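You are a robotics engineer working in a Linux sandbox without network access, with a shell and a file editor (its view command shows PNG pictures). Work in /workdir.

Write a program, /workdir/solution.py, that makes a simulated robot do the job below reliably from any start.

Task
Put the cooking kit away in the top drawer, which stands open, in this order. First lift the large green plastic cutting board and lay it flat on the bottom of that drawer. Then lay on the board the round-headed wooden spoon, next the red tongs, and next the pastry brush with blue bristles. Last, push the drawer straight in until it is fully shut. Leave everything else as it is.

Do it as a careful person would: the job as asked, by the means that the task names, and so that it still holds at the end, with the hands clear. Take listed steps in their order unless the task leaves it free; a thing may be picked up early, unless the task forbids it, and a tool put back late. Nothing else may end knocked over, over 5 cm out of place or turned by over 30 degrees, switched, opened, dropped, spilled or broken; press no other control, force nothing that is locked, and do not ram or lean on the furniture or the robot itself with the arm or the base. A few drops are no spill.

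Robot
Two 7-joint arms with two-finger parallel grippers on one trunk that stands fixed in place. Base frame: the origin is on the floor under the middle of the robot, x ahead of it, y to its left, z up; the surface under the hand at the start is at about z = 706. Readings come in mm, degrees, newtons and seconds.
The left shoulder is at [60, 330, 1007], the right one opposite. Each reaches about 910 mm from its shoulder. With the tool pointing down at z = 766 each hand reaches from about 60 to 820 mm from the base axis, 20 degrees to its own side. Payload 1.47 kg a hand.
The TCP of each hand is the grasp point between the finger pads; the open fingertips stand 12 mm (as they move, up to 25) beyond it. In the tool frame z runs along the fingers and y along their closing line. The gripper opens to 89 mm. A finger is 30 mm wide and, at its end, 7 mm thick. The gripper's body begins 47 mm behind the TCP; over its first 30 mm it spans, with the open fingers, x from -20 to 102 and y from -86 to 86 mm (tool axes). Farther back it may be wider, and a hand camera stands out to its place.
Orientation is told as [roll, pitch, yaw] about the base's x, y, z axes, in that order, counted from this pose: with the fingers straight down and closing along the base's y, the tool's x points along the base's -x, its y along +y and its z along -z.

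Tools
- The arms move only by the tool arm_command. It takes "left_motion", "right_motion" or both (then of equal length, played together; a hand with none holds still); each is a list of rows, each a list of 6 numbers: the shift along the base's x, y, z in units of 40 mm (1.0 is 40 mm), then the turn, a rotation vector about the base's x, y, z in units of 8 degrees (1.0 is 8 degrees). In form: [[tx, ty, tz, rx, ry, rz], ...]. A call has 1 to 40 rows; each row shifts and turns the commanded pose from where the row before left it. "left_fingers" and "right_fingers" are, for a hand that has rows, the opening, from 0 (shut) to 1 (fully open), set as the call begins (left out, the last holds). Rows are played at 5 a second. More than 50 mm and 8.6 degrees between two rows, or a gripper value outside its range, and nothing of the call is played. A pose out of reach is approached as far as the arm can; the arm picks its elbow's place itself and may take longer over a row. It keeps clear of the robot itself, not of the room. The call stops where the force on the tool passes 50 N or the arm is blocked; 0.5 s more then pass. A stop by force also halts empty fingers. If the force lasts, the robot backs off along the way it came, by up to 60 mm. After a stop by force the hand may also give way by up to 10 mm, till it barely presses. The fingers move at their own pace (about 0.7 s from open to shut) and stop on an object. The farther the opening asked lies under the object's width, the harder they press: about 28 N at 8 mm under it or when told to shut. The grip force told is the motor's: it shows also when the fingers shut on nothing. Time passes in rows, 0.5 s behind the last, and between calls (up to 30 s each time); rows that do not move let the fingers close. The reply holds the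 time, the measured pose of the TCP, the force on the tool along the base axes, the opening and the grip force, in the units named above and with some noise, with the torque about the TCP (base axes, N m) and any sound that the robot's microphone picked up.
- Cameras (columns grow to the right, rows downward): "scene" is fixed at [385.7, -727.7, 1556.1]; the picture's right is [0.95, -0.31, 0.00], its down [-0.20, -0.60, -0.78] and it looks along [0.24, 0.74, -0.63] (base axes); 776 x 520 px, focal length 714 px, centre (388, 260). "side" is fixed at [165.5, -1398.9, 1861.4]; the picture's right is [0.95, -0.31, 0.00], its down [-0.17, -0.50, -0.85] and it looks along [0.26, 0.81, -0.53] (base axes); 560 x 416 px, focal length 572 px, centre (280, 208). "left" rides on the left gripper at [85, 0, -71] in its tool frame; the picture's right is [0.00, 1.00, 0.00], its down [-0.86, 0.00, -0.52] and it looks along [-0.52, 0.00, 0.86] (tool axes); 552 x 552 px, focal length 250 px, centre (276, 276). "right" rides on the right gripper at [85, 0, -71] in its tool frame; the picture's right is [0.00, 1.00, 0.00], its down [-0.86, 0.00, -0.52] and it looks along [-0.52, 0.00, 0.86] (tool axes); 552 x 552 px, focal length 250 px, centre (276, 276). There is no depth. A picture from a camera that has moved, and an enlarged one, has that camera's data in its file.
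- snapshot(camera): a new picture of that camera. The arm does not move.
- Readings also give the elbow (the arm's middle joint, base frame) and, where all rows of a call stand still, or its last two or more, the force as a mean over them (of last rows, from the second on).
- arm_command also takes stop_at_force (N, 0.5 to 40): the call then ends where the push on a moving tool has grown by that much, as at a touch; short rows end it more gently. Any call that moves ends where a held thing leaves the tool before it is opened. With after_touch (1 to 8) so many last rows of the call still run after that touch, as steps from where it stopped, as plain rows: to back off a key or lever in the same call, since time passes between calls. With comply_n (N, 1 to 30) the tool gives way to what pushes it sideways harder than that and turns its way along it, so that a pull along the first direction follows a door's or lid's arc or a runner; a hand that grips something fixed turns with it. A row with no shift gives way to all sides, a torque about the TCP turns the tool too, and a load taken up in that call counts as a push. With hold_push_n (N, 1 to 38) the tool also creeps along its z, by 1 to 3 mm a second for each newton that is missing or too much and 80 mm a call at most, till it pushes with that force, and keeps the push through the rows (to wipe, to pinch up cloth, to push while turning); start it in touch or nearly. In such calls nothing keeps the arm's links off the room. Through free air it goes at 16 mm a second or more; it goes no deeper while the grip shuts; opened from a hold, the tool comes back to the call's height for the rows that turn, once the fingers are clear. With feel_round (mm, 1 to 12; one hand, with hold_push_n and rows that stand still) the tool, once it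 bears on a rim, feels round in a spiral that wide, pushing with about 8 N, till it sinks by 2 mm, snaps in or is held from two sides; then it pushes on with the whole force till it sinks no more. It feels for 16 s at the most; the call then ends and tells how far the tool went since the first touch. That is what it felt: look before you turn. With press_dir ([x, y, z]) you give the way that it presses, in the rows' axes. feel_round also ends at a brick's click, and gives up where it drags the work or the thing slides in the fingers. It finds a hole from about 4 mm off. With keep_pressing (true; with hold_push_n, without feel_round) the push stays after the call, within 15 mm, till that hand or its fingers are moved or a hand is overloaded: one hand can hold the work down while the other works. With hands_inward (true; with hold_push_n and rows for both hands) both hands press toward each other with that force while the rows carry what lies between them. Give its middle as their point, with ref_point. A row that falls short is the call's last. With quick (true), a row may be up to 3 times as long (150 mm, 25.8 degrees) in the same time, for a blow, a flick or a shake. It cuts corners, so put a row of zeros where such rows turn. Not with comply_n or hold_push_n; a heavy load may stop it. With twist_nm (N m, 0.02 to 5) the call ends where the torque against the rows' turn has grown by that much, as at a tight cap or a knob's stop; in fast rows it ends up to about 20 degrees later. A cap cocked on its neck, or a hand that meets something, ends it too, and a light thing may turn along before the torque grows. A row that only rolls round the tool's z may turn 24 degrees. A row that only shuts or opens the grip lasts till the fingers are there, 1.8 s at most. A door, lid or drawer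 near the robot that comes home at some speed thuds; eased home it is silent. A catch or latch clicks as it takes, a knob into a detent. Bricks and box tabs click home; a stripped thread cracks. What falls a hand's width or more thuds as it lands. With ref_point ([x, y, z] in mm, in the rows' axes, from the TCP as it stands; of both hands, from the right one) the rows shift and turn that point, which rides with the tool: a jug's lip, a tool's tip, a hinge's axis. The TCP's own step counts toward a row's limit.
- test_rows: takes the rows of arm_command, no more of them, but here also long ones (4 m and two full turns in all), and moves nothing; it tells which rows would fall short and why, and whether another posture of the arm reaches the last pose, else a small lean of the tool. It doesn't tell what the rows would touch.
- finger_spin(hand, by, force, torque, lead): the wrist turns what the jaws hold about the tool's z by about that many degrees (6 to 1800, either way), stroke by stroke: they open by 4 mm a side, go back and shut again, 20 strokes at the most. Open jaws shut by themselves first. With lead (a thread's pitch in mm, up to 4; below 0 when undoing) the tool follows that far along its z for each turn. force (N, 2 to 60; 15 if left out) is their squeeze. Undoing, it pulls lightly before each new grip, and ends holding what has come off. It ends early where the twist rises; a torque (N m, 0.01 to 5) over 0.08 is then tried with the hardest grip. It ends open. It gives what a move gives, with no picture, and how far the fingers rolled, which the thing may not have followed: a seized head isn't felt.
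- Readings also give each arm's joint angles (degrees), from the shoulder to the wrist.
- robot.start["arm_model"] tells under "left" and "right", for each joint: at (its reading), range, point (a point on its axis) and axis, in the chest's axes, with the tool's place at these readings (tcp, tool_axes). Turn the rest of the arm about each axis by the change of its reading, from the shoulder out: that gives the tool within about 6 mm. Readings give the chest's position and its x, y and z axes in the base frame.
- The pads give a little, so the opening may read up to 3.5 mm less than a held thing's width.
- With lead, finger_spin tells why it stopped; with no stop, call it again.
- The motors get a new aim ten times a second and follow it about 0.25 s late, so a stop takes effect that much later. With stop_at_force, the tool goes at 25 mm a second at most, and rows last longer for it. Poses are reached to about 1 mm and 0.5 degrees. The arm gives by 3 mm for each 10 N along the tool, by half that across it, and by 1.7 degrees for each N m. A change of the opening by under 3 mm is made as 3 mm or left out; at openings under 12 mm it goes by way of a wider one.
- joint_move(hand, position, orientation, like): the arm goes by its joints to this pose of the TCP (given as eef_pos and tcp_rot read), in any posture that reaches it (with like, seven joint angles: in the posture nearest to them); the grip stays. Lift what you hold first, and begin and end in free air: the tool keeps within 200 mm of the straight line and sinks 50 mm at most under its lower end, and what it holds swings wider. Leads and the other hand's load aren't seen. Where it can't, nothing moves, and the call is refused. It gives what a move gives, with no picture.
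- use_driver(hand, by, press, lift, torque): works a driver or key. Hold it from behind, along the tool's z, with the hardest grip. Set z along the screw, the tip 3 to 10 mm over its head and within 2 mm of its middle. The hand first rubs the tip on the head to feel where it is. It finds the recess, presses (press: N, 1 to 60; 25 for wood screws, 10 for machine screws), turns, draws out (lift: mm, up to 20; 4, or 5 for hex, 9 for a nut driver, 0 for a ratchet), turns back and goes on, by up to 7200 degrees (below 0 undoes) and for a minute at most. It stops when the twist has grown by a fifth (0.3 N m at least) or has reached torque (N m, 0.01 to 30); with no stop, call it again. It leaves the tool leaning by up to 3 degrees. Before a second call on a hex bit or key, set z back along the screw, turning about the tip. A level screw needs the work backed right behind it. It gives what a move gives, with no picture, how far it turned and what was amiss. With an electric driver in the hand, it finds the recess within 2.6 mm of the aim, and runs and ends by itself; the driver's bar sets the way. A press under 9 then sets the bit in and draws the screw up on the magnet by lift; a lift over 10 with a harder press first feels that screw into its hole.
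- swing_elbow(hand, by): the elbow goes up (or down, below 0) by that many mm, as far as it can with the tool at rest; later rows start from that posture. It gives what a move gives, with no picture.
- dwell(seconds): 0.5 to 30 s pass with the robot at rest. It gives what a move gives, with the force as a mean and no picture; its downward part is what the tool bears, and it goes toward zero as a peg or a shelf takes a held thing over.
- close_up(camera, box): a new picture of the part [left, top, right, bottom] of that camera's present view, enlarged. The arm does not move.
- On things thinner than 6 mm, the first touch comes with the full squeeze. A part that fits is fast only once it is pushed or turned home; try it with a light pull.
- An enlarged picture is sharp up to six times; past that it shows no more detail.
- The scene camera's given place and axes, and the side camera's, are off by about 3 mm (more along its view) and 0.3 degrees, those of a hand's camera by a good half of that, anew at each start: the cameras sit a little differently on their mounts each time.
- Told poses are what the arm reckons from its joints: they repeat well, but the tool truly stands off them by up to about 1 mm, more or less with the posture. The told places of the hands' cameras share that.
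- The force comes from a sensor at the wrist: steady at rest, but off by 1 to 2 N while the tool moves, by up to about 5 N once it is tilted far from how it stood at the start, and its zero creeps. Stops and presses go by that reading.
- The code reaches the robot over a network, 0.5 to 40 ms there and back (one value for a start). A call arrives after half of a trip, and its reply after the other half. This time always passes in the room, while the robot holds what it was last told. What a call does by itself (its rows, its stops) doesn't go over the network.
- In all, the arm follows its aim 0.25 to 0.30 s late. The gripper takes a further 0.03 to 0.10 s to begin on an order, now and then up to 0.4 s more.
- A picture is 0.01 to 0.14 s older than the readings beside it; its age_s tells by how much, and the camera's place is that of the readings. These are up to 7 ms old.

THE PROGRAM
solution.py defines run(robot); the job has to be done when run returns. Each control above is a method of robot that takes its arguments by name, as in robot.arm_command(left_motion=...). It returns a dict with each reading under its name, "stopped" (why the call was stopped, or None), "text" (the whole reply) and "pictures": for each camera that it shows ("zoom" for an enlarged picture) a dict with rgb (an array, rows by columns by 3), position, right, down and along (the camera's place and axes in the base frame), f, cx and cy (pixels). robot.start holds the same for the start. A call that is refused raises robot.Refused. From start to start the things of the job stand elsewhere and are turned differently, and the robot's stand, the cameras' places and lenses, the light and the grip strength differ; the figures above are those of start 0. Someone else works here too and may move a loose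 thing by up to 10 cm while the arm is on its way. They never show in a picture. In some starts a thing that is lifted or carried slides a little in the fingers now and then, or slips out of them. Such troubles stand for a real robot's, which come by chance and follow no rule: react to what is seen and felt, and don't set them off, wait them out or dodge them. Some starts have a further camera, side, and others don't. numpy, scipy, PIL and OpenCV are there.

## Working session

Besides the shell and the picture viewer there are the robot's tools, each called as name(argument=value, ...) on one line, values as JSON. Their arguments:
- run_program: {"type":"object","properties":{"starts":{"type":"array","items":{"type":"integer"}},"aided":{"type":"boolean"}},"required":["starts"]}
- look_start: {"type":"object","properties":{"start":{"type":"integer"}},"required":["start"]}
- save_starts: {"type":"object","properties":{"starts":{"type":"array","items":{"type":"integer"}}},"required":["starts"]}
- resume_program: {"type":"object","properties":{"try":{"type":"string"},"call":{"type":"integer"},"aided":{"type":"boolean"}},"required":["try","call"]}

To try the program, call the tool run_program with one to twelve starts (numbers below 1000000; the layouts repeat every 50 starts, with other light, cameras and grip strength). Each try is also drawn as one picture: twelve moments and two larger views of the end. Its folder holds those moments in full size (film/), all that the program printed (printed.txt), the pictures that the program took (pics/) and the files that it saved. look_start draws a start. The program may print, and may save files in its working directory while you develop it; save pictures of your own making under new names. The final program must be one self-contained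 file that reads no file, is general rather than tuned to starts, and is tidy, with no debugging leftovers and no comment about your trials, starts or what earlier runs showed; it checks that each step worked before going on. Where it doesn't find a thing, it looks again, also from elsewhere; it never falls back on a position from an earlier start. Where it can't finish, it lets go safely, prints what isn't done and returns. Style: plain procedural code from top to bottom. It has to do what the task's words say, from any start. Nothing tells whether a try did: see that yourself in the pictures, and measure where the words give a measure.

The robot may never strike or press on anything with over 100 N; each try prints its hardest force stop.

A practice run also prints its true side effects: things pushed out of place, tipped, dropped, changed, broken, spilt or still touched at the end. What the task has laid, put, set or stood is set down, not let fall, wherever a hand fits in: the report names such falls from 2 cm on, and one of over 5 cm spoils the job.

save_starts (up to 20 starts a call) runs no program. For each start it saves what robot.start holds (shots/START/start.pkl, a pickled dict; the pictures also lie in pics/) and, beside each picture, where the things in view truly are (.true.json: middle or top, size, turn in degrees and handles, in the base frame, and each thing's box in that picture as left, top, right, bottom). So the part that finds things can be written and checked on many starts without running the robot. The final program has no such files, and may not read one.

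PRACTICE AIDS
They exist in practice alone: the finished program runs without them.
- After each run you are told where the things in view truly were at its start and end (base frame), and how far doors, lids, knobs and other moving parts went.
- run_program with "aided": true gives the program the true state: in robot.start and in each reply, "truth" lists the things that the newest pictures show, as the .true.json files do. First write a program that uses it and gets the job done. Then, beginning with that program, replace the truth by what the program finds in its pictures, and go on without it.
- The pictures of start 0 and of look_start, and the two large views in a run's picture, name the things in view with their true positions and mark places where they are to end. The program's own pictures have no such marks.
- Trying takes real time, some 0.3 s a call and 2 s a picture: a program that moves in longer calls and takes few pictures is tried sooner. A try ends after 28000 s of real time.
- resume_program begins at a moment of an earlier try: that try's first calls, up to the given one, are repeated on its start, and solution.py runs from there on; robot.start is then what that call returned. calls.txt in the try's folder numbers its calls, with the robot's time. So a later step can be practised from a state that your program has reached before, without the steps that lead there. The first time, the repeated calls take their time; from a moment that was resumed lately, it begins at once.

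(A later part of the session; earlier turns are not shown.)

```bash
cd /workdir; cat src/30_plan.py src/40_move.py
```

```text
# ---------------------------------------------------------------- poses of the tool

def shifted(pose, by):
    return pose_at(pose[:3, 3] + by, pose[:3, :3])


def leaning(yaw, tilt, roll=0.0):
    """Tool axes with the fingers tilted from straight down toward yaw, and the camera ahead of and above them."""
    return turn("z", yaw) @ turn("x", roll) @ turn("y", -tilt) @ turn("z", 180) @ FINGERS_DOWN


def spin_between(start, end):
    return Rotation.from_matrix(end[..., :3, :3] @ np.swapaxes(start[..., :3, :3], -1, -2)).as_rotvec()


def between(start, end, share):
    pose = start + share * (end - start)
    pose[..., :3, :3] = Rotation.from_rotvec(share * spin_between(start, end)).as_matrix() @ start[..., :3, :3]
    return pose


def gap_between(start, end):
    """The distance and the angle between poses."""
    return (np.linalg.norm(end[..., :3, 3] - start[..., :3, 3], axis=-1),
            np.degrees(np.linalg.norm(spin_between(start, end), axis=-1)))


def tip_reach(opening):
    """How far the fingertips stand beyond the TCP."""
    return np.sqrt(55.0 ** 2 - (opening / 2 - 8.9) ** 2) - 30


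# ---------------------------------------------------------------- the arms

def arm_in_room(start, hand, origin, axes):
    model = start["arm_model"][hand]
    chest_axes = np.array(start["chest axes"]) @ axes
    chest = (np.array(start["chest position"]) - origin) @ axes
    joint_axes = np.array(model["axis"]) @ chest_axes
    points = np.array(model["point"]) @ chest_axes + chest
    tool = Rotation.from_matrix((np.array(model["tool_axes"]) @ chest_axes).T).as_matrix()
    return {"at": np.array(model["at"]), "range": np.array(model["range"]), "points": points, "shoulder": points[0],
            "axes": joint_axes / np.linalg.norm(joint_axes, axis=1, keepdims=True), "ahead": chest_axes[0],
            "tool": pose_at(np.array(model["tcp"]) @ chest_axes + chest, tool)}


def arm_at(arm, angles):
    """For each row of joint angles: a point on each joint's axis, those axes, and the tool's pose."""
    moved = np.tile(np.eye(4), (len(angles), 1, 1))
    points, axes = np.empty((2, len(angles), 7, 3))
    for joint, (point, axis) in enumerate(zip(arm["points"], arm["axes"])):
        points[:, joint] = moved[:, :3, :3] @ point + moved[:, :3, 3]
        axes[:, joint] = moved[:, :3, :3] @ axis
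        step = Rotation.from_rotvec(np.outer(angles[:, joint] - arm["at"][joint], axis), degrees=True).as_matrix()
        moved[:, :3, :3] = moved[:, :3, :3] @ step
        moved[:, :3, 3] = points[:, joint] - moved[:, :3, :3] @ point
    return points, axes, moved @ arm["tool"]


def settle(arm, angles, targets, rounds):
    """Joint angles that bring the tool to the targets with the least change, as the arm's own control does."""
    for _ in range(rounds):
        points, axes, tools = arm_at(arm, angles)
        miss = np.hstack([(targets - tools)[:, :3, 3] / 400, spin_between(tools, targets)])
        rates = np.concatenate([np.cross(axes, tools[:, None, :3, 3] - points) / 400, axes], axis=2)
        step = (rates @ np.linalg.solve(np.swapaxes(rates, 1, 2) @ rates + 3e-4 * np.eye(6), miss[..., None]))[..., 0]
        angles = angles + np.degrees(step) / np.maximum(np.abs(step).max(axis=1, keepdims=True) / 0.5, 1)
    return angles


def postures(arm, targets):
    """For each target, a few different sets of joint angles that may reach it."""
    kinds = np.array([(-swivel, 15, swivel, 95, *wrist, 0) for swivel in (-40, 0, 40)
                      for wrist in ((-75, 50), (75, 50), (0, -35))], float)
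    targets = np.repeat(targets, len(kinds), axis=0)
    angles = np.resize(kinds, (len(targets), 7))
    wrists = targets[:, :3, 3] - WRIST_BEHIND * targets[:, :3, 2] - arm["shoulder"]
    mirror = arm["axes"][0, 2]
    angles[:, 0] += mirror * wrap(bearing(wrists) - bearing(arm["ahead"]))
    rest = np.swapaxes(arm_at(arm, angles)[2][:, :3, :3], 1, 2) @ targets[:, :3, :3]
    angles[:, 6] = mirror * np.degrees(np.arctan2(rest[:, 1, 0] - rest[:, 0, 1], rest[:, 0, 0] + rest[:, 1, 1]))
    angles = wrap(settle(arm, angles, targets, 14))
    return angles.reshape(-1, len(kinds), 7)


@functools.cache
def hand_balls(opening):
    """Balls (x, y, z, radius) in the tool's frame that fill the gripper; the first twelve are its fingers."""
    tip = tip_reach(opening)
    finger = [(x, 3.5, tip - back, 5) for x in (-10, 10) for back in (5, 19)] + [(0, 6, tip - 36, 11), (0, 18, tip - 54, 13)]
    balls = [(x, side * (opening / 2 + y), z, r) for x, y, z, r in finger + [(0, 30, tip - 72, 13)] for side in (-1, 1)]
    balls += [(0, side * 25, z, 30) for side in (-1, 1) for z in (-80, -120)]
    return np.array(balls + [(0, 0, -170, 46), (0, 0, -210, 46), (0, 0, -250, 50), (-35, 0, -105, 24),
                             (-35, 0, -135, 24), (90, 0, -85, 28), (55, 0, -125, 22)])


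def link_balls(points):
    """Balls that fill the arm from above its shoulder to its wrist."""
    elbow, wrist = points[:, 3], points[:, 5]
    centres = [(points[:, 0] + points[:, 2]) / 2, points[:, 2], elbow, (2 * elbow + wrist) / 3, (elbow + 2 * wrist) / 3,
               wrist, points[:, 6]]
    return np.stack(centres, axis=1), np.array([62, 62, 62, 58, 52, 55, 52])


def box_clearance(points, boxes):
    """Each point's distance from the nearest of the boxes (low corner, high corner); below 0 inside one."""
    nearest = np.full(points.shape[:-1], np.inf)
    coordinates = np.ascontiguousarray(np.moveaxis(points, -1, 0))
    for low, high in boxes:
        outside = [np.maximum(a - c, c - b) for c, a, b in zip(coordinates, low, high)]
        distance = np.sqrt(sum(np.maximum(o, 0) ** 2 for o in outside)) + np.minimum(np.maximum.reduce(outside), 0)
        nearest = np.minimum(nearest, distance)
    return nearest


def ball_clearance(points, balls):
    return (cdist(points.reshape(-1, 3), balls[:, :3]) - balls[:, 3]).min(axis=1).reshape(points.shape[:-1])


# ---------------------------------------------------------------- planning

def pile_boxes(job):
    """The cloths, and as two crossed boxes the round trivet that their corners overhang."""
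    parts = ((PILE_HALF + 3, CLOTHS_Z), (PILE_HALF * [1, 0.68], RIM_Z), (PILE_HALF * [0.63, 1], RIM_Z))
    return [((*(job["pile"] - half), z), (*(job["pile"] + half), PILE_Z)) for half, z in parts if "pile" in job]


def counter_boxes(job):
    """The counter, the walls and whatever stands on the counter, with a margin round all but its top."""
    return [((-6, -2000, COUNTER_UNDER_Z - 6), (2000, COUNTER_END_V, COUNTER_Z - 1)),
            ((SHUT_U - 6, -2000, 0), (2000, -PANEL_HALF, COUNTER_UNDER_Z)), *KEEP_OUT, *pile_boxes(job)]


def drawer_boxes(job):
    """The open drawer, with a margin round all but its bottom."""
    u, margin = job["panel"], 6
    boxes = [((u - margin, -PANEL_HALF - margin, 0), (u + PANEL_THICK + margin, PANEL_HALF + margin, PANEL_Z + margin)),
             ((u - HANDLE_OUT, -OUTSIDE_HALF, 0), (u + INSIDE_FRONT + margin, OUTSIDE_HALF, RIM_Z + margin)),
             ((u, -OUTSIDE_HALF, 0), (u + INSIDE_BACK, OUTSIDE_HALF, BOTTOM_Z - 1))]
    for low, high in ((-OUTSIDE_HALF, -INSIDE_HALF), (INSIDE_HALF, OUTSIDE_HALF)):
        boxes.append(((u, low - margin, 0), (u + INSIDE_BACK, high + margin, RIM_Z + margin)))
    return boxes


def parking(job, hand):
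    """A plan that holds the hand high up before its own shoulder, with its camera over the room ahead."""
    arm, side = job["arms"][hand], 1 if hand == "left" else -1
    yaw = bearing(arm["ahead"])
    pose = pose_at(arm["shoulder"] + turn("z", yaw) @ [270, side * 60, 230], leaning(yaw - side * 10, 35))
    posture = settle(arm, np.array([[-10.0, -55, -8, 125, 8, 78, -25]]), pose[None], 14)[0]
    return {"hand": hand, "course": [pose], "posture": posture}


def body_balls(job, hand):
    """The columns that the arms stand on, and the other arm, parked."""
    balls = [(*arm["shoulder"][:2], z, 75) for arm in job["arms"].values() for z in range(760, 1050, 70)]
    other = HANDS[hand == "left"]
    points, _, tools = arm_at(job["arms"][other], parking(job, other)["posture"][None])
    centres, radii = link_balls(points)
    gripper = hand_balls(FULL_OPEN)
    return np.vstack([balls, np.column_stack([centres[0], radii + 30]),
                      np.column_stack([carried(tools[0], gripper[:, :3]), gripper[:, 3] + 30])])


def strain(job, hand, angles, targets, grippers, boxes, body):
    """What it costs to hold these postures; infinite where one misses its target, a joint's range or free space."""
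    arm = job["arms"][hand]
    points, _, tools = arm_at(arm, angles)
    distance, angle = gap_between(tools, targets)
    spare = np.minimum(angles - arm["range"][:, 0], arm["range"][:, 1] - angles)
    spare[:, 3] = np.minimum(spare[:, 3], angles[:, 3] - ELBOW_STRAIGHT)
    links, link_radii = link_balls(points)
    centres = np.concatenate([links, carried(tools, grippers[..., :3])], axis=1)
    radii = np.hstack([np.tile(link_radii, (len(angles), 1)), grippers[..., 3]])
    room = box_clearance(centres, boxes) - radii
    arm_room = np.minimum(room[:, :7].min(axis=1), (ball_clearance(centres, body) - radii)[:, 4:].min(axis=1))
    allowed = (distance < 2) & (angle < 1) & (spare.min(axis=1) > 8) & (room.min(axis=1) > 0) & (arm_room > 0)
    cost = (np.maximum(30 - spare, 0) ** 2).sum(axis=1) / 30 + np.maximum(50 - arm_room, 0) / 2
    wrist_straight = np.maximum(25 - np.abs(angles[:, 5]), 0)
    return np.where(allowed, cost + wrist_straight, np.inf)


def follow(job, hand, options, boxes):
    """Those of one hand's options whose course the arm can follow, each with its best posture to begin in."""
    arm, body = job["arms"][hand], body_balls(job, hand)
    courses = np.array([option["course"] for option in options])
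    if "posture" in options[0]:
        begin = settle(arm, np.array([option["posture"] for option in options]), courses[:, 0], 3)[:, None]
    else:
        begin = postures(arm, courses[:, 0])
    owner = np.repeat(np.arange(len(options)), begin.shape[1])
    begin = begin.reshape(-1, 7)
    grippers = np.array([[hand_balls(w) for w in np.broadcast_to(o["opening"], courses.shape[1])] for o in options])
    alive, angles = np.arange(len(begin)), begin
    worst = strain(job, hand, angles, courses[owner, 0], grippers[owner, 0], boxes, body)
    for leg in range(courses.shape[1] - 1):
        distance, angle = gap_between(courses[:, leg], courses[:, leg + 1])
        for share in np.linspace(0, 1, int(max(distance.max() / 30, angle.max() / 10)) + 2)[1:]:
            alive, angles, worst = (values[np.isfinite(worst)] for values in (alive, angles, worst))
            if not len(alive):
                return []
            targets = between(courses[owner[alive], leg], courses[owner[alive], leg + 1], share)
            before, angles = angles, settle(arm, angles, targets, 3)
            haste = np.maximum(np.abs(angles - before).max(axis=1) - 14, 0)
            gripper = grippers[owner[alive], leg + 1]
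            worst = np.maximum(worst, haste + strain(job, hand, angles, targets, gripper, boxes, body))
    worst = worst + np.abs(begin[alive, 2]) / 30
    best = {owner[row]: (cost, row) for cost, row in sorted(zip(worst, alive), reverse=True) if np.isfinite(cost)}
    return [dict(options[i], posture=begin[row], total=options[i]["cost"] + cost) for i, (cost, row) in best.items()]


def within_reach(job, hand, poses):
    out = poses[..., :3, 3] - job["arms"][hand]["shoulder"]
    wrists = out - WRIST_BEHIND * poses[..., :3, 2]
    return np.linalg.norm(out, axis=-1).max() < TCP_REACH and np.linalg.norm(wrists, axis=-1).max() < WRIST_REACH


def workable(job, options, boxes, wanted=1):
    """Options that can be followed, best first. Each is a hand, a course of poses, the jaws' opening and a cost."""
    options = [option for option in options if within_reach(job, option["hand"], np.array(option["course"]))]
    options.sort(key=lambda option: option["cost"])
    found = []
    for first in range(0, len(options), 80):
        if len(found) >= wanted and found[wanted - 1]["total"] < options[first]["cost"] + 10:
            break
        for hand in HANDS:
            own = [option for option in options[first:first + 80] if option["hand"] == hand]
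            found += follow(job, hand, own, boxes) if own else []
        found.sort(key=lambda option: option["total"])
    return found


# ---------------------------------------------------------------- moving and looking

class Setback(Exception):
    """A step went otherwise than planned and has to be begun again."""


def set_room(job, origin, yaw):
    job["origin"], job["axes"] = origin, turn("z", yaw)
    job["arms"] = {hand: arm_in_room(job["robot"].start, hand, origin, job["axes"]) for hand in HANDS}


def joint_angles(job, hand):
    return np.array(job["reading"][f"{hand}_joint angles"], float)


def jaw_width(job, hand):
    return job["reading"][f"{hand}_gripper_width"]


def tool_pose(job, hand):
    position = np.array(job["reading"][f"{hand}_eef_pos"]) - job["origin"]
    axes = turn("xyz", job["reading"][f"{hand}_tcp_rot"]) @ FINGERS_DOWN
    return pose_at(position @ job["axes"], job["axes"].T @ axes)


def move(job, hand, poses, opening=None, pace=40.0, touch=None, press=None, leeway=12.0):
    """Goes straight from pose to pose, pace mm a row, pressing down if asked. Tells whether a touch (N) ended it."""
    rows = []
    for start, end in zip([tool_pose(job, hand)] + poses, poses):
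        distance, angle = gap_between(start, end)
        count = int(max(distance / pace, angle / np.clip(pace / 5, 2, 7))) + 1
        shift, spin = job["axes"] @ (end - start)[:3, 3], job["axes"] @ np.degrees(spin_between(start, end))
        rows += [[*(shift / count / 40).tolist(), *(spin / count / 8).tolist()]] * count
    extras = {} if opening is None else {f"{hand}_fingers": min(opening / FULL_OPEN, 1.0)}
    if touch:
        extras["stop_at_force"] = touch
    if press:
        extras.update(hold_push_n=press, press_dir=[0, 0, -1])
    for first in range(0, len(rows), 40):
        job["reading"] = job["robot"].arm_command(**{f"{hand}_motion": rows[first:first + 40]}, **extras)
        stopped = job["reading"]["stopped"]
        if stopped and touch and "as was asked" in stopped:
            return True
        if stopped:
            raise Setback(stopped)
    distance, angle = gap_between(tool_pose(job, hand), poses[-1])
    if distance > leeway or angle > leeway / 2:
        raise Setback(f"the {hand} hand fell short of its aim")
    return False


def set_jaws(job, hand, opening):
    """Opens or shuts the jaws with the arm at rest, and tells their width."""
    job["reading"] = job["robot"].arm_command(**{f"{hand}_motion": [[0.0] * 6] * 4,
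                                                 f"{hand}_fingers": min(opening / FULL_OPEN, 1.0)})
    return jaw_width(job, hand)


def aloft(job, hand, pose):
    """The pose raised clear of everything in the room, and drawn in toward the shoulder where the wrist is far out."""
    out = (pose[:3, 3] - WRIST_BEHIND * pose[:3, 2] - job["arms"][hand]["shoulder"]) * [1, 1, 0]
    inward = np.clip(np.linalg.norm(out) - 480, 0, 130) * out / np.linalg.norm(out)
    return shifted(pose, max(CLEAR_Z - pose[2, 3], 0) * UP - inward)


def rise(job, hand):
    """Takes a low hand up into free air; one that lies level first backs out along its fingers."""
    pose = tool_pose(job, hand)
    if pose[2, 3] < CLEAR_Z - 15:
        free = shifted(pose, -75 * pose[:3, 2] if pose[2, 2] > -0.3 else max(COUNTER_Z + 25 - pose[2, 3], 60) * UP)
        move(job, hand, [free], pace=15, leeway=60)
        move(job, hand, [aloft(job, hand, free)])


def let_go(job):
    """Takes a load that is still in the jaws back along its course to where it lay, and frees both hands."""
    if "load" in job:
        hand, course, opening = job.pop("load")
        try:
            if set_jaws(job, hand, 0) > 5:
                passed = gap_between(np.array(course), tool_pose(job, hand))[0].argmin()
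                move(job, hand, course[max(passed - 1, 0)::-1], pace=12)
        finally:
            set_jaws(job, hand, opening)
    for hand in HANDS:
        rise(job, hand)


def travel(job, plan):
    """Brings the plan's hand, through free air, to the first pose of its course in the planned posture."""
    hand, pose = plan["hand"], plan["course"][0]
    rise(job, hand)
    angles = Rotation.from_matrix(job["axes"] @ pose[:3, :3] @ FINGERS_DOWN).as_euler("xyz", degrees=True)
    job["reading"] = job["robot"].joint_move(hand=hand, position=(job["axes"] @ pose[:3, 3] + job["origin"]).tolist(),
                                             orientation=angles.tolist(), like=plan["posture"].tolist())
    if job["reading"]["stopped"]:
        raise Setback(job["reading"]["stopped"])


def park(job, hand):
    plan = parking(job, hand)
    if gap_between(tool_pose(job, hand), plan["course"][0])[0] > 20:
        travel(job, plan)
    if jaw_width(job, hand) < FULL_OPEN - 5:
        set_jaws(job, hand, FULL_OPEN)


def take_turn(job, plan):
    """Clears the other hand away and brings the plan's hand to the first pose of its course."""
    park(job, HANDS[plan["hand"] == "left"])
    travel(job, plan)


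def prepared(job, camera, picture):
    return dict(in_frame(picture, job["origin"], job["axes"]), layers=colour_layers(picture, camera in HANDS))


def look(job, cameras):
    return [prepared(job, camera, job["robot"].snapshot(camera=camera)["pictures"][camera]) for camera in cameras]


def surroundings(job):
    return counter_boxes(job) + drawer_boxes(job)


def look_at(job, target):
    """Takes a hand's camera over a point of the room, and gives its picture and the scene camera's."""
    options = []
    for hand, tilt, aside, back in itertools.product(HANDS, (15, 30, 45, 60), (0, -25, 25), (0, 100)):
        out = target - job["arms"][hand]["shoulder"]
        axes = leaning(bearing(out) + aside, tilt)
        along = axes @ CAMERA_ALONG
        camera = target - along * (CLEAR_Z + 105 - target[2]) / -along[2] - back * heading(bearing(out))
        options.append({"hand": hand, "course": [pose_at(camera - axes @ CAMERA_AT, axes)], "opening": FULL_OPEN,
                        "cost": abs(tilt - 35) / 2 + abs(aside) / 5 + back / 8 + np.linalg.norm(out) / 50})
    plans = workable(job, options, surroundings(job))
    if not plans:
        return look(job, job["fixed cameras"])
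    take_turn(job, plans[0])
    if jaw_width(job, plans[0]["hand"]) < FULL_OPEN - 5:
        set_jaws(job, plans[0]["hand"], FULL_OPEN)
    return look(job, [plans[0]["hand"], "scene"])
```

```bash
cd /workdir; cat src/50_steps.py src/60_utensils.py
```

```text
# ---------------------------------------------------------------- keeping track of things

def find_drawer(job):
    """Sets the room frame by the open drawer, looking from ever more places till it is plain to see."""
    robot = job["robot"]
    pictures = [robot.start["pictures"][camera] for camera in (*HANDS, "scene")]
    for hand in HANDS:
        park(job, hand)
    for swing in (0, 35, -35):
        for hand in HANDS if swing else ():
            move(job, hand, [pose_at(tool_pose(job, hand)[:3, 3], leaning(swing, 35))])
        pictures += [robot.snapshot(camera=camera)["pictures"][camera] for camera in (*HANDS, "scene")]
        room = find_room([in_frame(picture, np.zeros(3), np.eye(3)) for picture in pictures])
        if room:
            origin, yaw, job["panel"] = room
            set_room(job, origin, yaw)
            return True
    raise Setback("the open drawer isn't plain to see")


def beds(job, pictures, name):
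    """The planes that a thing may lie on; one that has left the hand on its way may lean on the counter's edge."""
    inside = [into_drawer(picture, job["panel"]) for picture in pictures]
    drawer = (job["panel"] + INSIDE_FRONT, -INSIDE_HALF), (40, INSIDE_HALF)
    if name == "board":
        planes = [(pictures, PILE_Z, 0, (0, -200), (420, COUNTER_END_V)), (inside, BOTTOM_Z, 0, *drawer)]
    else:
        planes = [(pictures, COUNTER_Z, 0, (-20, -420), (550, COUNTER_END_V)), (inside, BOTTOM_Z + BOARD_THICK, 0, *drawer)]
    if name != "board" and "pile" in job:
        planes.append((pictures, PILE_Z, 0, job["pile"] - PILE_HALF, job["pile"] + PILE_HALF))
    if name in job["lifted"]:
        planes += [(pictures, COUNTER_Z, slope, (-170, -INSIDE_HALF), (100, INSIDE_HALF)) for slope in (25, 35, 48)]
    return planes


def sightings(job, pictures, names):
    """The places of those of the named things that the pictures show well, or fairly well where they were before."""
    seen = {}
    for name in names:
        last = job["places"].get(name)
        place, share = fit_thing(name, beds(job, pictures, name), last)
        known = share > 0 and last is not None and np.abs(wrap(place - last)).max() < 15
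        if share > WELL_SEEN[name] * (0.7 if known else 1):
            seen[name] = place
    return seen


def survey(job, pictures):
    """Notes the place of each thing that the pictures show well, and gives those."""
    seen = sightings(job, pictures, SHAPES)
    job["places"].update(seen)
    return seen


def find(job, name):
    """A thing's present place: by the fixed cameras, else by a hand's, taken over one spot after another."""
    spots = [job["places"][name][:3]] if name in job["places"] else []
    spots += [(150, -120, COUNTER_Z), (-170, 0, BOTTOM_Z), (330, -60, COUNTER_Z), (150, 150, COUNTER_Z)]
    if name in survey(job, look(job, job["fixed cameras"])):
        return job["places"][name]
    for spot in spots:
        if name in survey(job, look_at(job, np.array(spot, float))):
            return job["places"][name]
    raise Setback(f"the {name} is nowhere to be seen")


def confirm(job, name, hand):
    """Looks once more with the jaws at a thing, and gives up this grip if the thing is plainly elsewhere."""
    pictures, place = look(job, [hand, *job["fixed cameras"]]), job["places"][name]
    seen = sightings(job, pictures, [name]).get(name, place)
    gain = agreement(pictures, name, seen, 0) - agreement(pictures, name, place, 0)
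    if np.linalg.norm(seen[:3] - place[:3]) > 20 and gain > 0.08:
        job["places"][name] = seen
        raise Setback(f"the {name} has moved")


def other_utensils(job, name):
    """Points round the utensils, but for the named one, where they were last seen."""
    others = [placed(outline(other), place) for other, place in job["places"].items() if other not in ("board", name)]
    return np.vstack([np.empty((0, 3))] + others)


def hand_room(pose, opening, points):
    """How far the gripper stays from these points."""
    balls = hand_balls(opening)
    return (cdist(points, carried(pose, balls[:, :3])) - balls[:, 3]).min(initial=np.inf)


def in_place(job, name):
    """Whether the board, as last seen, lies in the drawer, or a utensil on the board."""
    points = placed(outline(name), job["places"][name])
    if name == "board":
        return points[:, 2].max() < RIM_Z and np.abs(points[:, 1]).max() < INSIDE_HALF + 8
    on_board = carried(np.linalg.inv(frame_of(job["places"]["board"])), points)
    return bool((np.abs(on_board) < [BOARD_LONG / 2 + 10, BOARD_WIDE / 2 + 10, 50]).all())


# ---------------------------------------------------------------- the board

def board_option(job, hand, side, along, end_u, end_v):
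    """A course that takes the board by its near edge and leaves that edge at end_u, end_v on the drawer's bottom."""
    place = job["places"]["board"]
    facing = wrap(place[3] + 90, 180)
    ahead, left = heading(facing), heading(facing + 90)
    edge = place[:3] - BOARD_WIDE / 2 * ahead + along * left + (BOARD_THICK / 2 - 2) * UP

    def level(yaw, pitch):
        return leaning(yaw, 90 - pitch) @ turn("z", 90 * side)

    def by_far_edge(u, v, z, pitch):
        axes = level(0, pitch)
        return pose_at([u, v + along, z] - (BOARD_WIDE - BOARD_BITE) * axes[:, 2], axes)

    def by_lower_tip(u, z, pitch):
        axes = level(0, pitch)
        upward = np.cross(axes[:, 2], [0, 1, 0])
        tip = np.array([u, end_v + along, z])
        return pose_at(tip - tip_reach(BOARD_LET_GO) * axes[:, 2] + (BOARD_LET_GO / 2 + 7) * upward, axes)

    draw = np.clip((place[:2] - job["pile"]) @ ahead[:2] + BOARD_DRAW, 0, BOARD_DRAW)
    ready, nip = (pose_at(edge + by * ahead + rise * UP, level(facing, 4)) for by, rise in ((-65, 4), (BOARD_NIP, 0)))
    course = [aloft(job, hand, pose_at(edge - 110 * ahead, level(facing, 30))), ready, nip,
              pose_at(edge + (BOARD_BITE - draw) * ahead + 40 * UP, level(facing, 1)),
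              by_far_edge(170, (2 * edge[1] + end_v) / 3 - along * 2 / 3, PILE_Z + 35, 6),
              by_far_edge(60, (edge[1] + 2 * end_v) / 3 - along / 3, PILE_Z + 15, 16),
              by_far_edge(end_u + 190, end_v, COUNTER_Z + 35, 30),
              by_far_edge(end_u + 200, end_v, BOTTOM_Z + 90, 40), by_far_edge(end_u + 238, end_v, BOTTOM_Z + 45, 40),
              by_far_edge(end_u + 238, end_v, BOTTOM_Z - 15, 40), by_lower_tip(end_u, BOTTOM_Z + 12, 40),
              by_lower_tip(end_u - 24, BOTTOM_Z + 4, 64), by_lower_tip(end_u - 38, BOTTOM_Z + 45, 68)]
    course.append(aloft(job, hand, course[-1]))
    room = min(hand_room(pose, BOARD_OPEN, other_utensils(job, "board")) for pose in (ready, nip))
    return {"hand": hand, "course": course, "opening": [BOARD_OPEN] * 3 + [BOARD_THICK] * 7 + [BOARD_LET_GO] * 4,
            "draw": -draw * ahead, "cost": abs(along) + abs(end_u + 262) + abs(end_v) / 4 + 6 * max(12 - room, 0)}


def plan_board(job):
    choices = itertools.product(HANDS, (1, -1), (0, -15, 15, -30, 30), (-262, -250, -238), (0, -35, 35))
    plans = workable(job, [board_option(job, *choice) for choice in choices], surroundings(job))
    if not plans:
        raise Setback("neither arm can take the board where it lies")
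    return plans[0]


def close_on_board(job, hand, pose):
    job["load"] = hand, [pose], BOARD_OPEN
    move(job, hand, [pose], opening=0, pace=2)
    if not BOARD_THICK - 3.5 < set_jaws(job, hand, 0) < BOARD_THICK + 1.5:
        raise Setback("the fingers didn't close on the board alone")


def grip_board(job, hand, nip, draw):
    """Nips the little that overhangs the pile, draws the board out by it, and grips it again deeply."""
    ahead = heading(bearing(nip[:3, 2]))
    flat = pose_at(nip[:3, 3], Rotation.from_rotvec(-3 * np.cross(UP, ahead), degrees=True).as_matrix() @ nip[:3, :3])
    deeper = draw + (BOARD_BITE - BOARD_NIP) * ahead
    if move(job, hand, [nip], pace=8, touch=5) and gap_between(tool_pose(job, hand), nip)[0] > 6:
        raise Setback("the fingers met something before the board's edge")
    close_on_board(job, hand, shifted(flat, UP))
    move(job, hand, [shifted(flat, draw + 2 * UP)], pace=7)
    del job["load"]
    job["places"]["board"] = job["places"]["board"] + [*draw, 0, 0]
    move(job, hand, [shifted(nip, draw - UP)], opening=BOARD_OPEN, pace=1)
    move(job, hand, [shifted(nip, deeper - UP)], pace=8, touch=6)
    close_on_board(job, hand, shifted(flat, deeper))
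    confirm(job, "board", hand)


def release_board(job, hand, low, tipped):
    """With the board's far edge on the bottom, lets its near edge down on the lower finger and slips that out."""
    pose = tool_pose(job, hand)
    back, upward = -pose[:3, 2], np.cross(pose[:3, 2], [0, 1, 0])
    del job["load"]
    move(job, hand, [shifted(pose, 5 * upward)], opening=22, pace=1.5)
    move(job, hand, [shifted(pose, 22 * upward + 20 * back)], opening=BOARD_LET_GO, pace=6)
    move(job, hand, [low], pace=9)
    move(job, hand, [tipped], pace=10)


def stow_board(job):
    if "board" not in survey(job, look_at(job, find(job, "board")[:3] - [60, 0, 0])):
        raise Setback("the board isn't where it seemed to be")
    if in_place(job, "board"):
        return True
    job.setdefault("pile", job["places"]["board"][:2])
    plan = plan_board(job)
    hand = plan["hand"]
    _, ready, nip, lifted, *way, touch, low, tipped, out, high = plan["course"]
    take_turn(job, plan)
    move(job, hand, [ready], opening=BOARD_OPEN, pace=25)
    grip_board(job, hand, nip, plan["draw"])
    job["load"] = hand, [tool_pose(job, hand), lifted, *way, touch], BOARD_OPEN
    move(job, hand, [lifted], pace=7)
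    move(job, hand, way, pace=18)
    move(job, hand, [touch], pace=5, touch=2.5)
    release_board(job, hand, low, tipped)
    move(job, hand, [out, high], pace=25)
    return "board" in survey(job, look_at(job, out[:3, 3] * [1, 1, 0] + [100, 0, BOTTOM_Z])) and in_place(job, "board")


# ---------------------------------------------------------------- the utensils

@functools.cache
def width_at(name, x):
    """A utensil's width between the fingers, taken at this point of its length."""
    points = outline(name)
    return round(2 * np.abs(points[np.abs(points[:, 0] - x) < 22, 1]).max()) + 4


def tip_depth(axes, opening):
    """How far the fingertips' lowest corner lies under the TCP."""
    return np.abs(axes[2]) @ [15, opening / 2 + 7, tip_reach(opening)]


def penalty(job, spot):
    """What it costs to take hold at a spot where that was tried before."""
    return 20 * sum(np.linalg.norm(spot - tried) < 20 for tried in job["tried"])


def grip_options(job, name, hands):
    """Ways to take a utensil from above, with the hand leaning along it; none while it lies under the pile's edge."""
    frame, (first, last, best) = frame_of(job["places"][name]), GRIP_RANGE[name]
    others, options = other_utensils(job, name), []
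    if box_clearance(carried(frame, outline(name)) + 30 * UP, pile_boxes(job)).min() < -4:
        return []
    for end, tilt, roll in itertools.product((0, 180), (0, 15, 30, 40, 50, 60), (0, -8, 8, -16, 16)):
        axes, downward = leaning(end, tilt, roll), leaning(end, 0, roll)[:, 2]
        for x in range(first, last + 1, 15):
            width, spot = width_at(name, x), np.array([x, 0, outline(name)[:, 2].mean()])
            opening, position = min(width + 16, FULL_OPEN), spot - axes @ [-15 if tilt else 0, 0, tip_reach(width)]
            height = position[2] - max(tip_depth(axes, opening), tip_depth(axes, width)) - 1.5
            grip, spot = frame @ pose_at(position - height * downward / downward[2], axes), (frame @ [*spot, 1])[:3]
            hover = shifted(grip, 75 * UP - tilt / 3 * frame[:3, :3] @ heading(end))
            cost = abs(x - best) / 4 + abs(tilt - 15) / 5 + 3 * abs(roll) + 6 * max(7 - hand_room(grip, opening, others), 0)
            cost += penalty(job, spot)
            options += [{"hand": hand, "course": [aloft(job, hand, hover), hover, grip], "opening": opening,
                         "cost": cost, "takes": name, "spot": spot, "width": width} for hand in hands]
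    return options


def free_room(job, name, places):
    """How far a utensil at each of these places on one bed lies from what stands higher, and from the other utensils."""
    points, others = np.array([placed(outline(name), place) for place in places]), other_utensils(job, name)
    boxes = [(low, high) for low, high in surroundings(job) if high[2] > places[0][2]]
    return box_clearance(points, boxes).min(axis=1), np.array([cdist(at, others).min(initial=np.inf) for at in points])


def best_goals(job, name, goals, count):
    """The cheapest of the goals (place, cost) at which the utensil lies free."""
    free = (goal for goal in sorted(goals, key=lambda goal: goal[1]) if np.min(free_room(job, name, goal[:1])) > 12)
    return list(itertools.islice(free, count))


def slots(job, name):
    """Free places on the board, as near as may be to the line that is meant for this utensil."""
    board = job["places"]["board"]
    facing, (length, width, _) = wrap(board[3] + 90, 180), np.abs(outline(name)).max(axis=0)
    goals = []
    for off, along, end in itertools.product(range(-156, 157, 12), range(-75, 76, 25), (-90, 90)):
        across = SLOT[name] + off
        if abs(across) + width < BOARD_WIDE / 2 - 5 and abs(along) + length < BOARD_LONG / 2 - 10:
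            middle = board[:3] + across * heading(facing) + along * heading(facing + 90) + BOARD_THICK * UP
            if middle[0] + width < -25:
                goals.append((np.array([*middle, facing + end, 0]), abs(off) + abs(along) / 5))
    return best_goals(job, name, goals, 18)


def stages(job, name, hand):
    """Free places on the counter that are nearer to this hand's shoulder than the utensil is now."""
    place, shoulder = job["places"][name], job["arms"][hand]["shoulder"]
    goals = []
    for u, v, swing in itertools.product(range(70, 330, 30), range(-240, 200, 30), (0, -15, 15, -35, 35, -60, 60, -90, 90)):
        stage = lying(COUNTER_Z, u, v, place[3] + swing)
        gain = np.linalg.norm(place[:2] - shoulder[:2]) - np.linalg.norm(stage[:2] - shoulder[:2])
        if gain > 40 and placed(outline(name), stage)[:, 0].min() > -40:
            askew = abs(wrap(stage[3] - bearing(stage[:3] - shoulder), 180))
            goals.append((stage, (askew + abs(swing) / 3) / 5 - min(gain, 200) / 5))
    return best_goals(job, name, goals, 12)


def way_to(start, goal, lift, length_ahead):
    """The places that a utensil passes: it keeps low, and sinks into the drawer once it is past the counter's edge."""
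    goal = np.array([*goal[:3], start[3] + wrap(goal[3] - start[3]), 0])
    lifted, above = (np.array([*place[:2], max(start[2], goal[2]) + lift, *place[3:]]) for place in (start, goal))
    shares = np.linspace(0, 1, 4)[:, None]
    if goal[2] < RIM_Z < start[2]:
        gate = np.array([min(-25 - length_ahead, -80), np.clip(start[1], -130, 130), *lifted[2:]])
        return [lifted, *(gate + (goal + [0, 0, 42, 0, 0] - gate) * shares ** [2, 1, 0.6, 1, 1]), goal]
    return [lifted, *(lifted + (above - lifted) * (1 + 3 * shares) / 4), goal]


def is_clear(job, name, way):
    """Whether the utensil, once lifted, stays off the furniture and the other utensils on this way."""
    legs = [np.linspace(start, end, 12) for start, end in zip(way, way[1:-1])]
    points, others = np.array([placed(outline(name), place) for place in np.vstack(legs)]), other_utensils(job, name)
    room = np.minimum(box_clearance(points, surroundings(job)).min(axis=1),
                      [cdist(at, others).min(initial=np.inf) - 8 for at in points])
    return room.min() > min(room[0] - 2, 6)


def carry_options(job, name, grips, goals):
    """Each grip's course, carried on along each clear way to a goal."""
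    start, others, options = job["places"][name], other_utensils(job, name), []
    for (goal, goal_cost), lift in itertools.product(goals, (15, 42, 80)):
        way = way_to(start, goal, lift, placed(outline(name), start)[:, 0].max() - start[0])
        frames = np.array([frame_of(place) for place in way]) @ np.linalg.inv(frame_of(start))
        for grip in grips if is_clear(job, name, way) else ():
            laden = list(frames @ grip["course"][2])
            cost = grip["total"] + goal_cost + lift / 4 + 6 * max(7 - hand_room(laden[-1], grip["opening"], others), 0)
            away = shifted(laden[-1], max(COUNTER_Z - laden[-1][2, 3], 75) * UP)
            course = grip["course"] + laden + [away, aloft(job, grip["hand"], away)]
            options.append(dict(grip, course=course, cost=cost, goal=goal))
    return options


def best_beginnings(job, options, hand, count):
    """The options that can be followed best; with a hand given, from where that hand stands."""
    for option in options if hand else ():
        option["course"][0], option["posture"] = tool_pose(job, hand), joint_angles(job, hand)
        distance, angle = gap_between(*option["course"][:2])
        option["cost"] += min(distance / 5 + angle, 25)
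    best = workable(job, options, surroundings(job), wanted=count)[:count]
    return best if hand else [{key: value for key, value in option.items() if key != "posture"} for option in best]


def plan_carry(job, name, hand=None):
    """The best way to lay a utensil on the board, else nearer by."""
    grips, boxes = best_beginnings(job, grip_options(job, name, [hand] if hand else HANDS), hand, 24), surroundings(job)
    plans = workable(job, carry_options(job, name, grips, slots(job, name)), boxes)
    for own in HANDS if not plans else ():
        own_grips = [grip for grip in grips if grip["hand"] == own]
        plans += workable(job, carry_options(job, name, own_grips, stages(job, name, own)), boxes) if own_grips else []
    return min(plans, key=lambda plan: plan["total"], default=None)


def feel_for_bed(job, name, plan):
    """Lowers the fingertips till they touch what the utensil lies on, and takes them back just clear of it."""
    hand, grip = plan["hand"], plan["course"][2]
    if not move(job, hand, [shifted(grip, 4 * UP)], pace=6, touch=5):
        move(job, hand, [shifted(grip, -22 * UP)], pace=2, touch=4)
    pose = tool_pose(job, hand)
    if pose[2, 3] - tip_depth(grip[:3, :3], plan["opening"]) > job["places"][name][2] + 4:
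        raise Setback(f"the fingers met something above the {name}")
    growth = tip_depth(grip[:3, :3], plan["width"]) - tip_depth(grip[:3, :3], plan["opening"])
    move(job, hand, [shifted(grip, ((pose - grip)[2, 3] + growth + 0.7) * UP)], pace=2)


def take(job, plan):
    """Grips a utensil and lifts it; where it leans or overhangs, there is no bed under the fingers to feel for."""
    name, hand, (_, hover, grip, *_) = plan["takes"], plan["hand"], plan["course"]
    move(job, hand, [hover, shifted(grip, 35 * UP)], opening=plan["opening"], pace=15)
    if job["places"][name][4] or (grip[2, 3] > COUNTER_Z and grip[0, 3] + 20 * grip[0, 2] < 10):
        move(job, hand, [shifted(grip, -4 * UP)], pace=6, touch=5)
    else:
        feel_for_bed(job, name, plan)
    confirm(job, name, hand)
    job["load"] = hand, [tool_pose(job, hand), *plan["course"][3:-2]], plan["opening"]
    job["lifted"].add(name)
    if set_jaws(job, hand, 0) < 5:
        raise Setback(f"the fingers missed the {name}")
    move(job, hand, [plan["course"][3]], pace=8)


def set_down(job, plan):
    """Lowers the held utensil the last bit by touch, lets it go, and leaves the open hand over it."""
    name, hand, (down, away, _) = plan["takes"], plan["hand"], plan["course"][-3:]
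    move(job, hand, [shifted(down, -8 * UP)], pace=3, touch=4)
    set_jaws(job, hand, plan["opening"])
    del job["load"]
    job["places"][name] = plan["goal"]
    job["lifted"].remove(name)
    move(job, hand, [shifted(down, 35 * UP)], pace=12)
    move(job, hand, [away])


def carry(job, plan):
    hand, (gate, *way, down) = plan["hand"], plan["course"][4:-2]
    take(job, plan)
    move(job, hand, [gate], pace=25)
    if not follow(job, hand, [dict(plan, course=[gate, *way, down], posture=joint_angles(job, hand))], surroundings(job)):
        raise Setback(f"the {hand} arm has come into a posture from which it can't go on")
    move(job, hand, way + [shifted(down, 14 * UP)], pace=25)
    set_down(job, plan)
```

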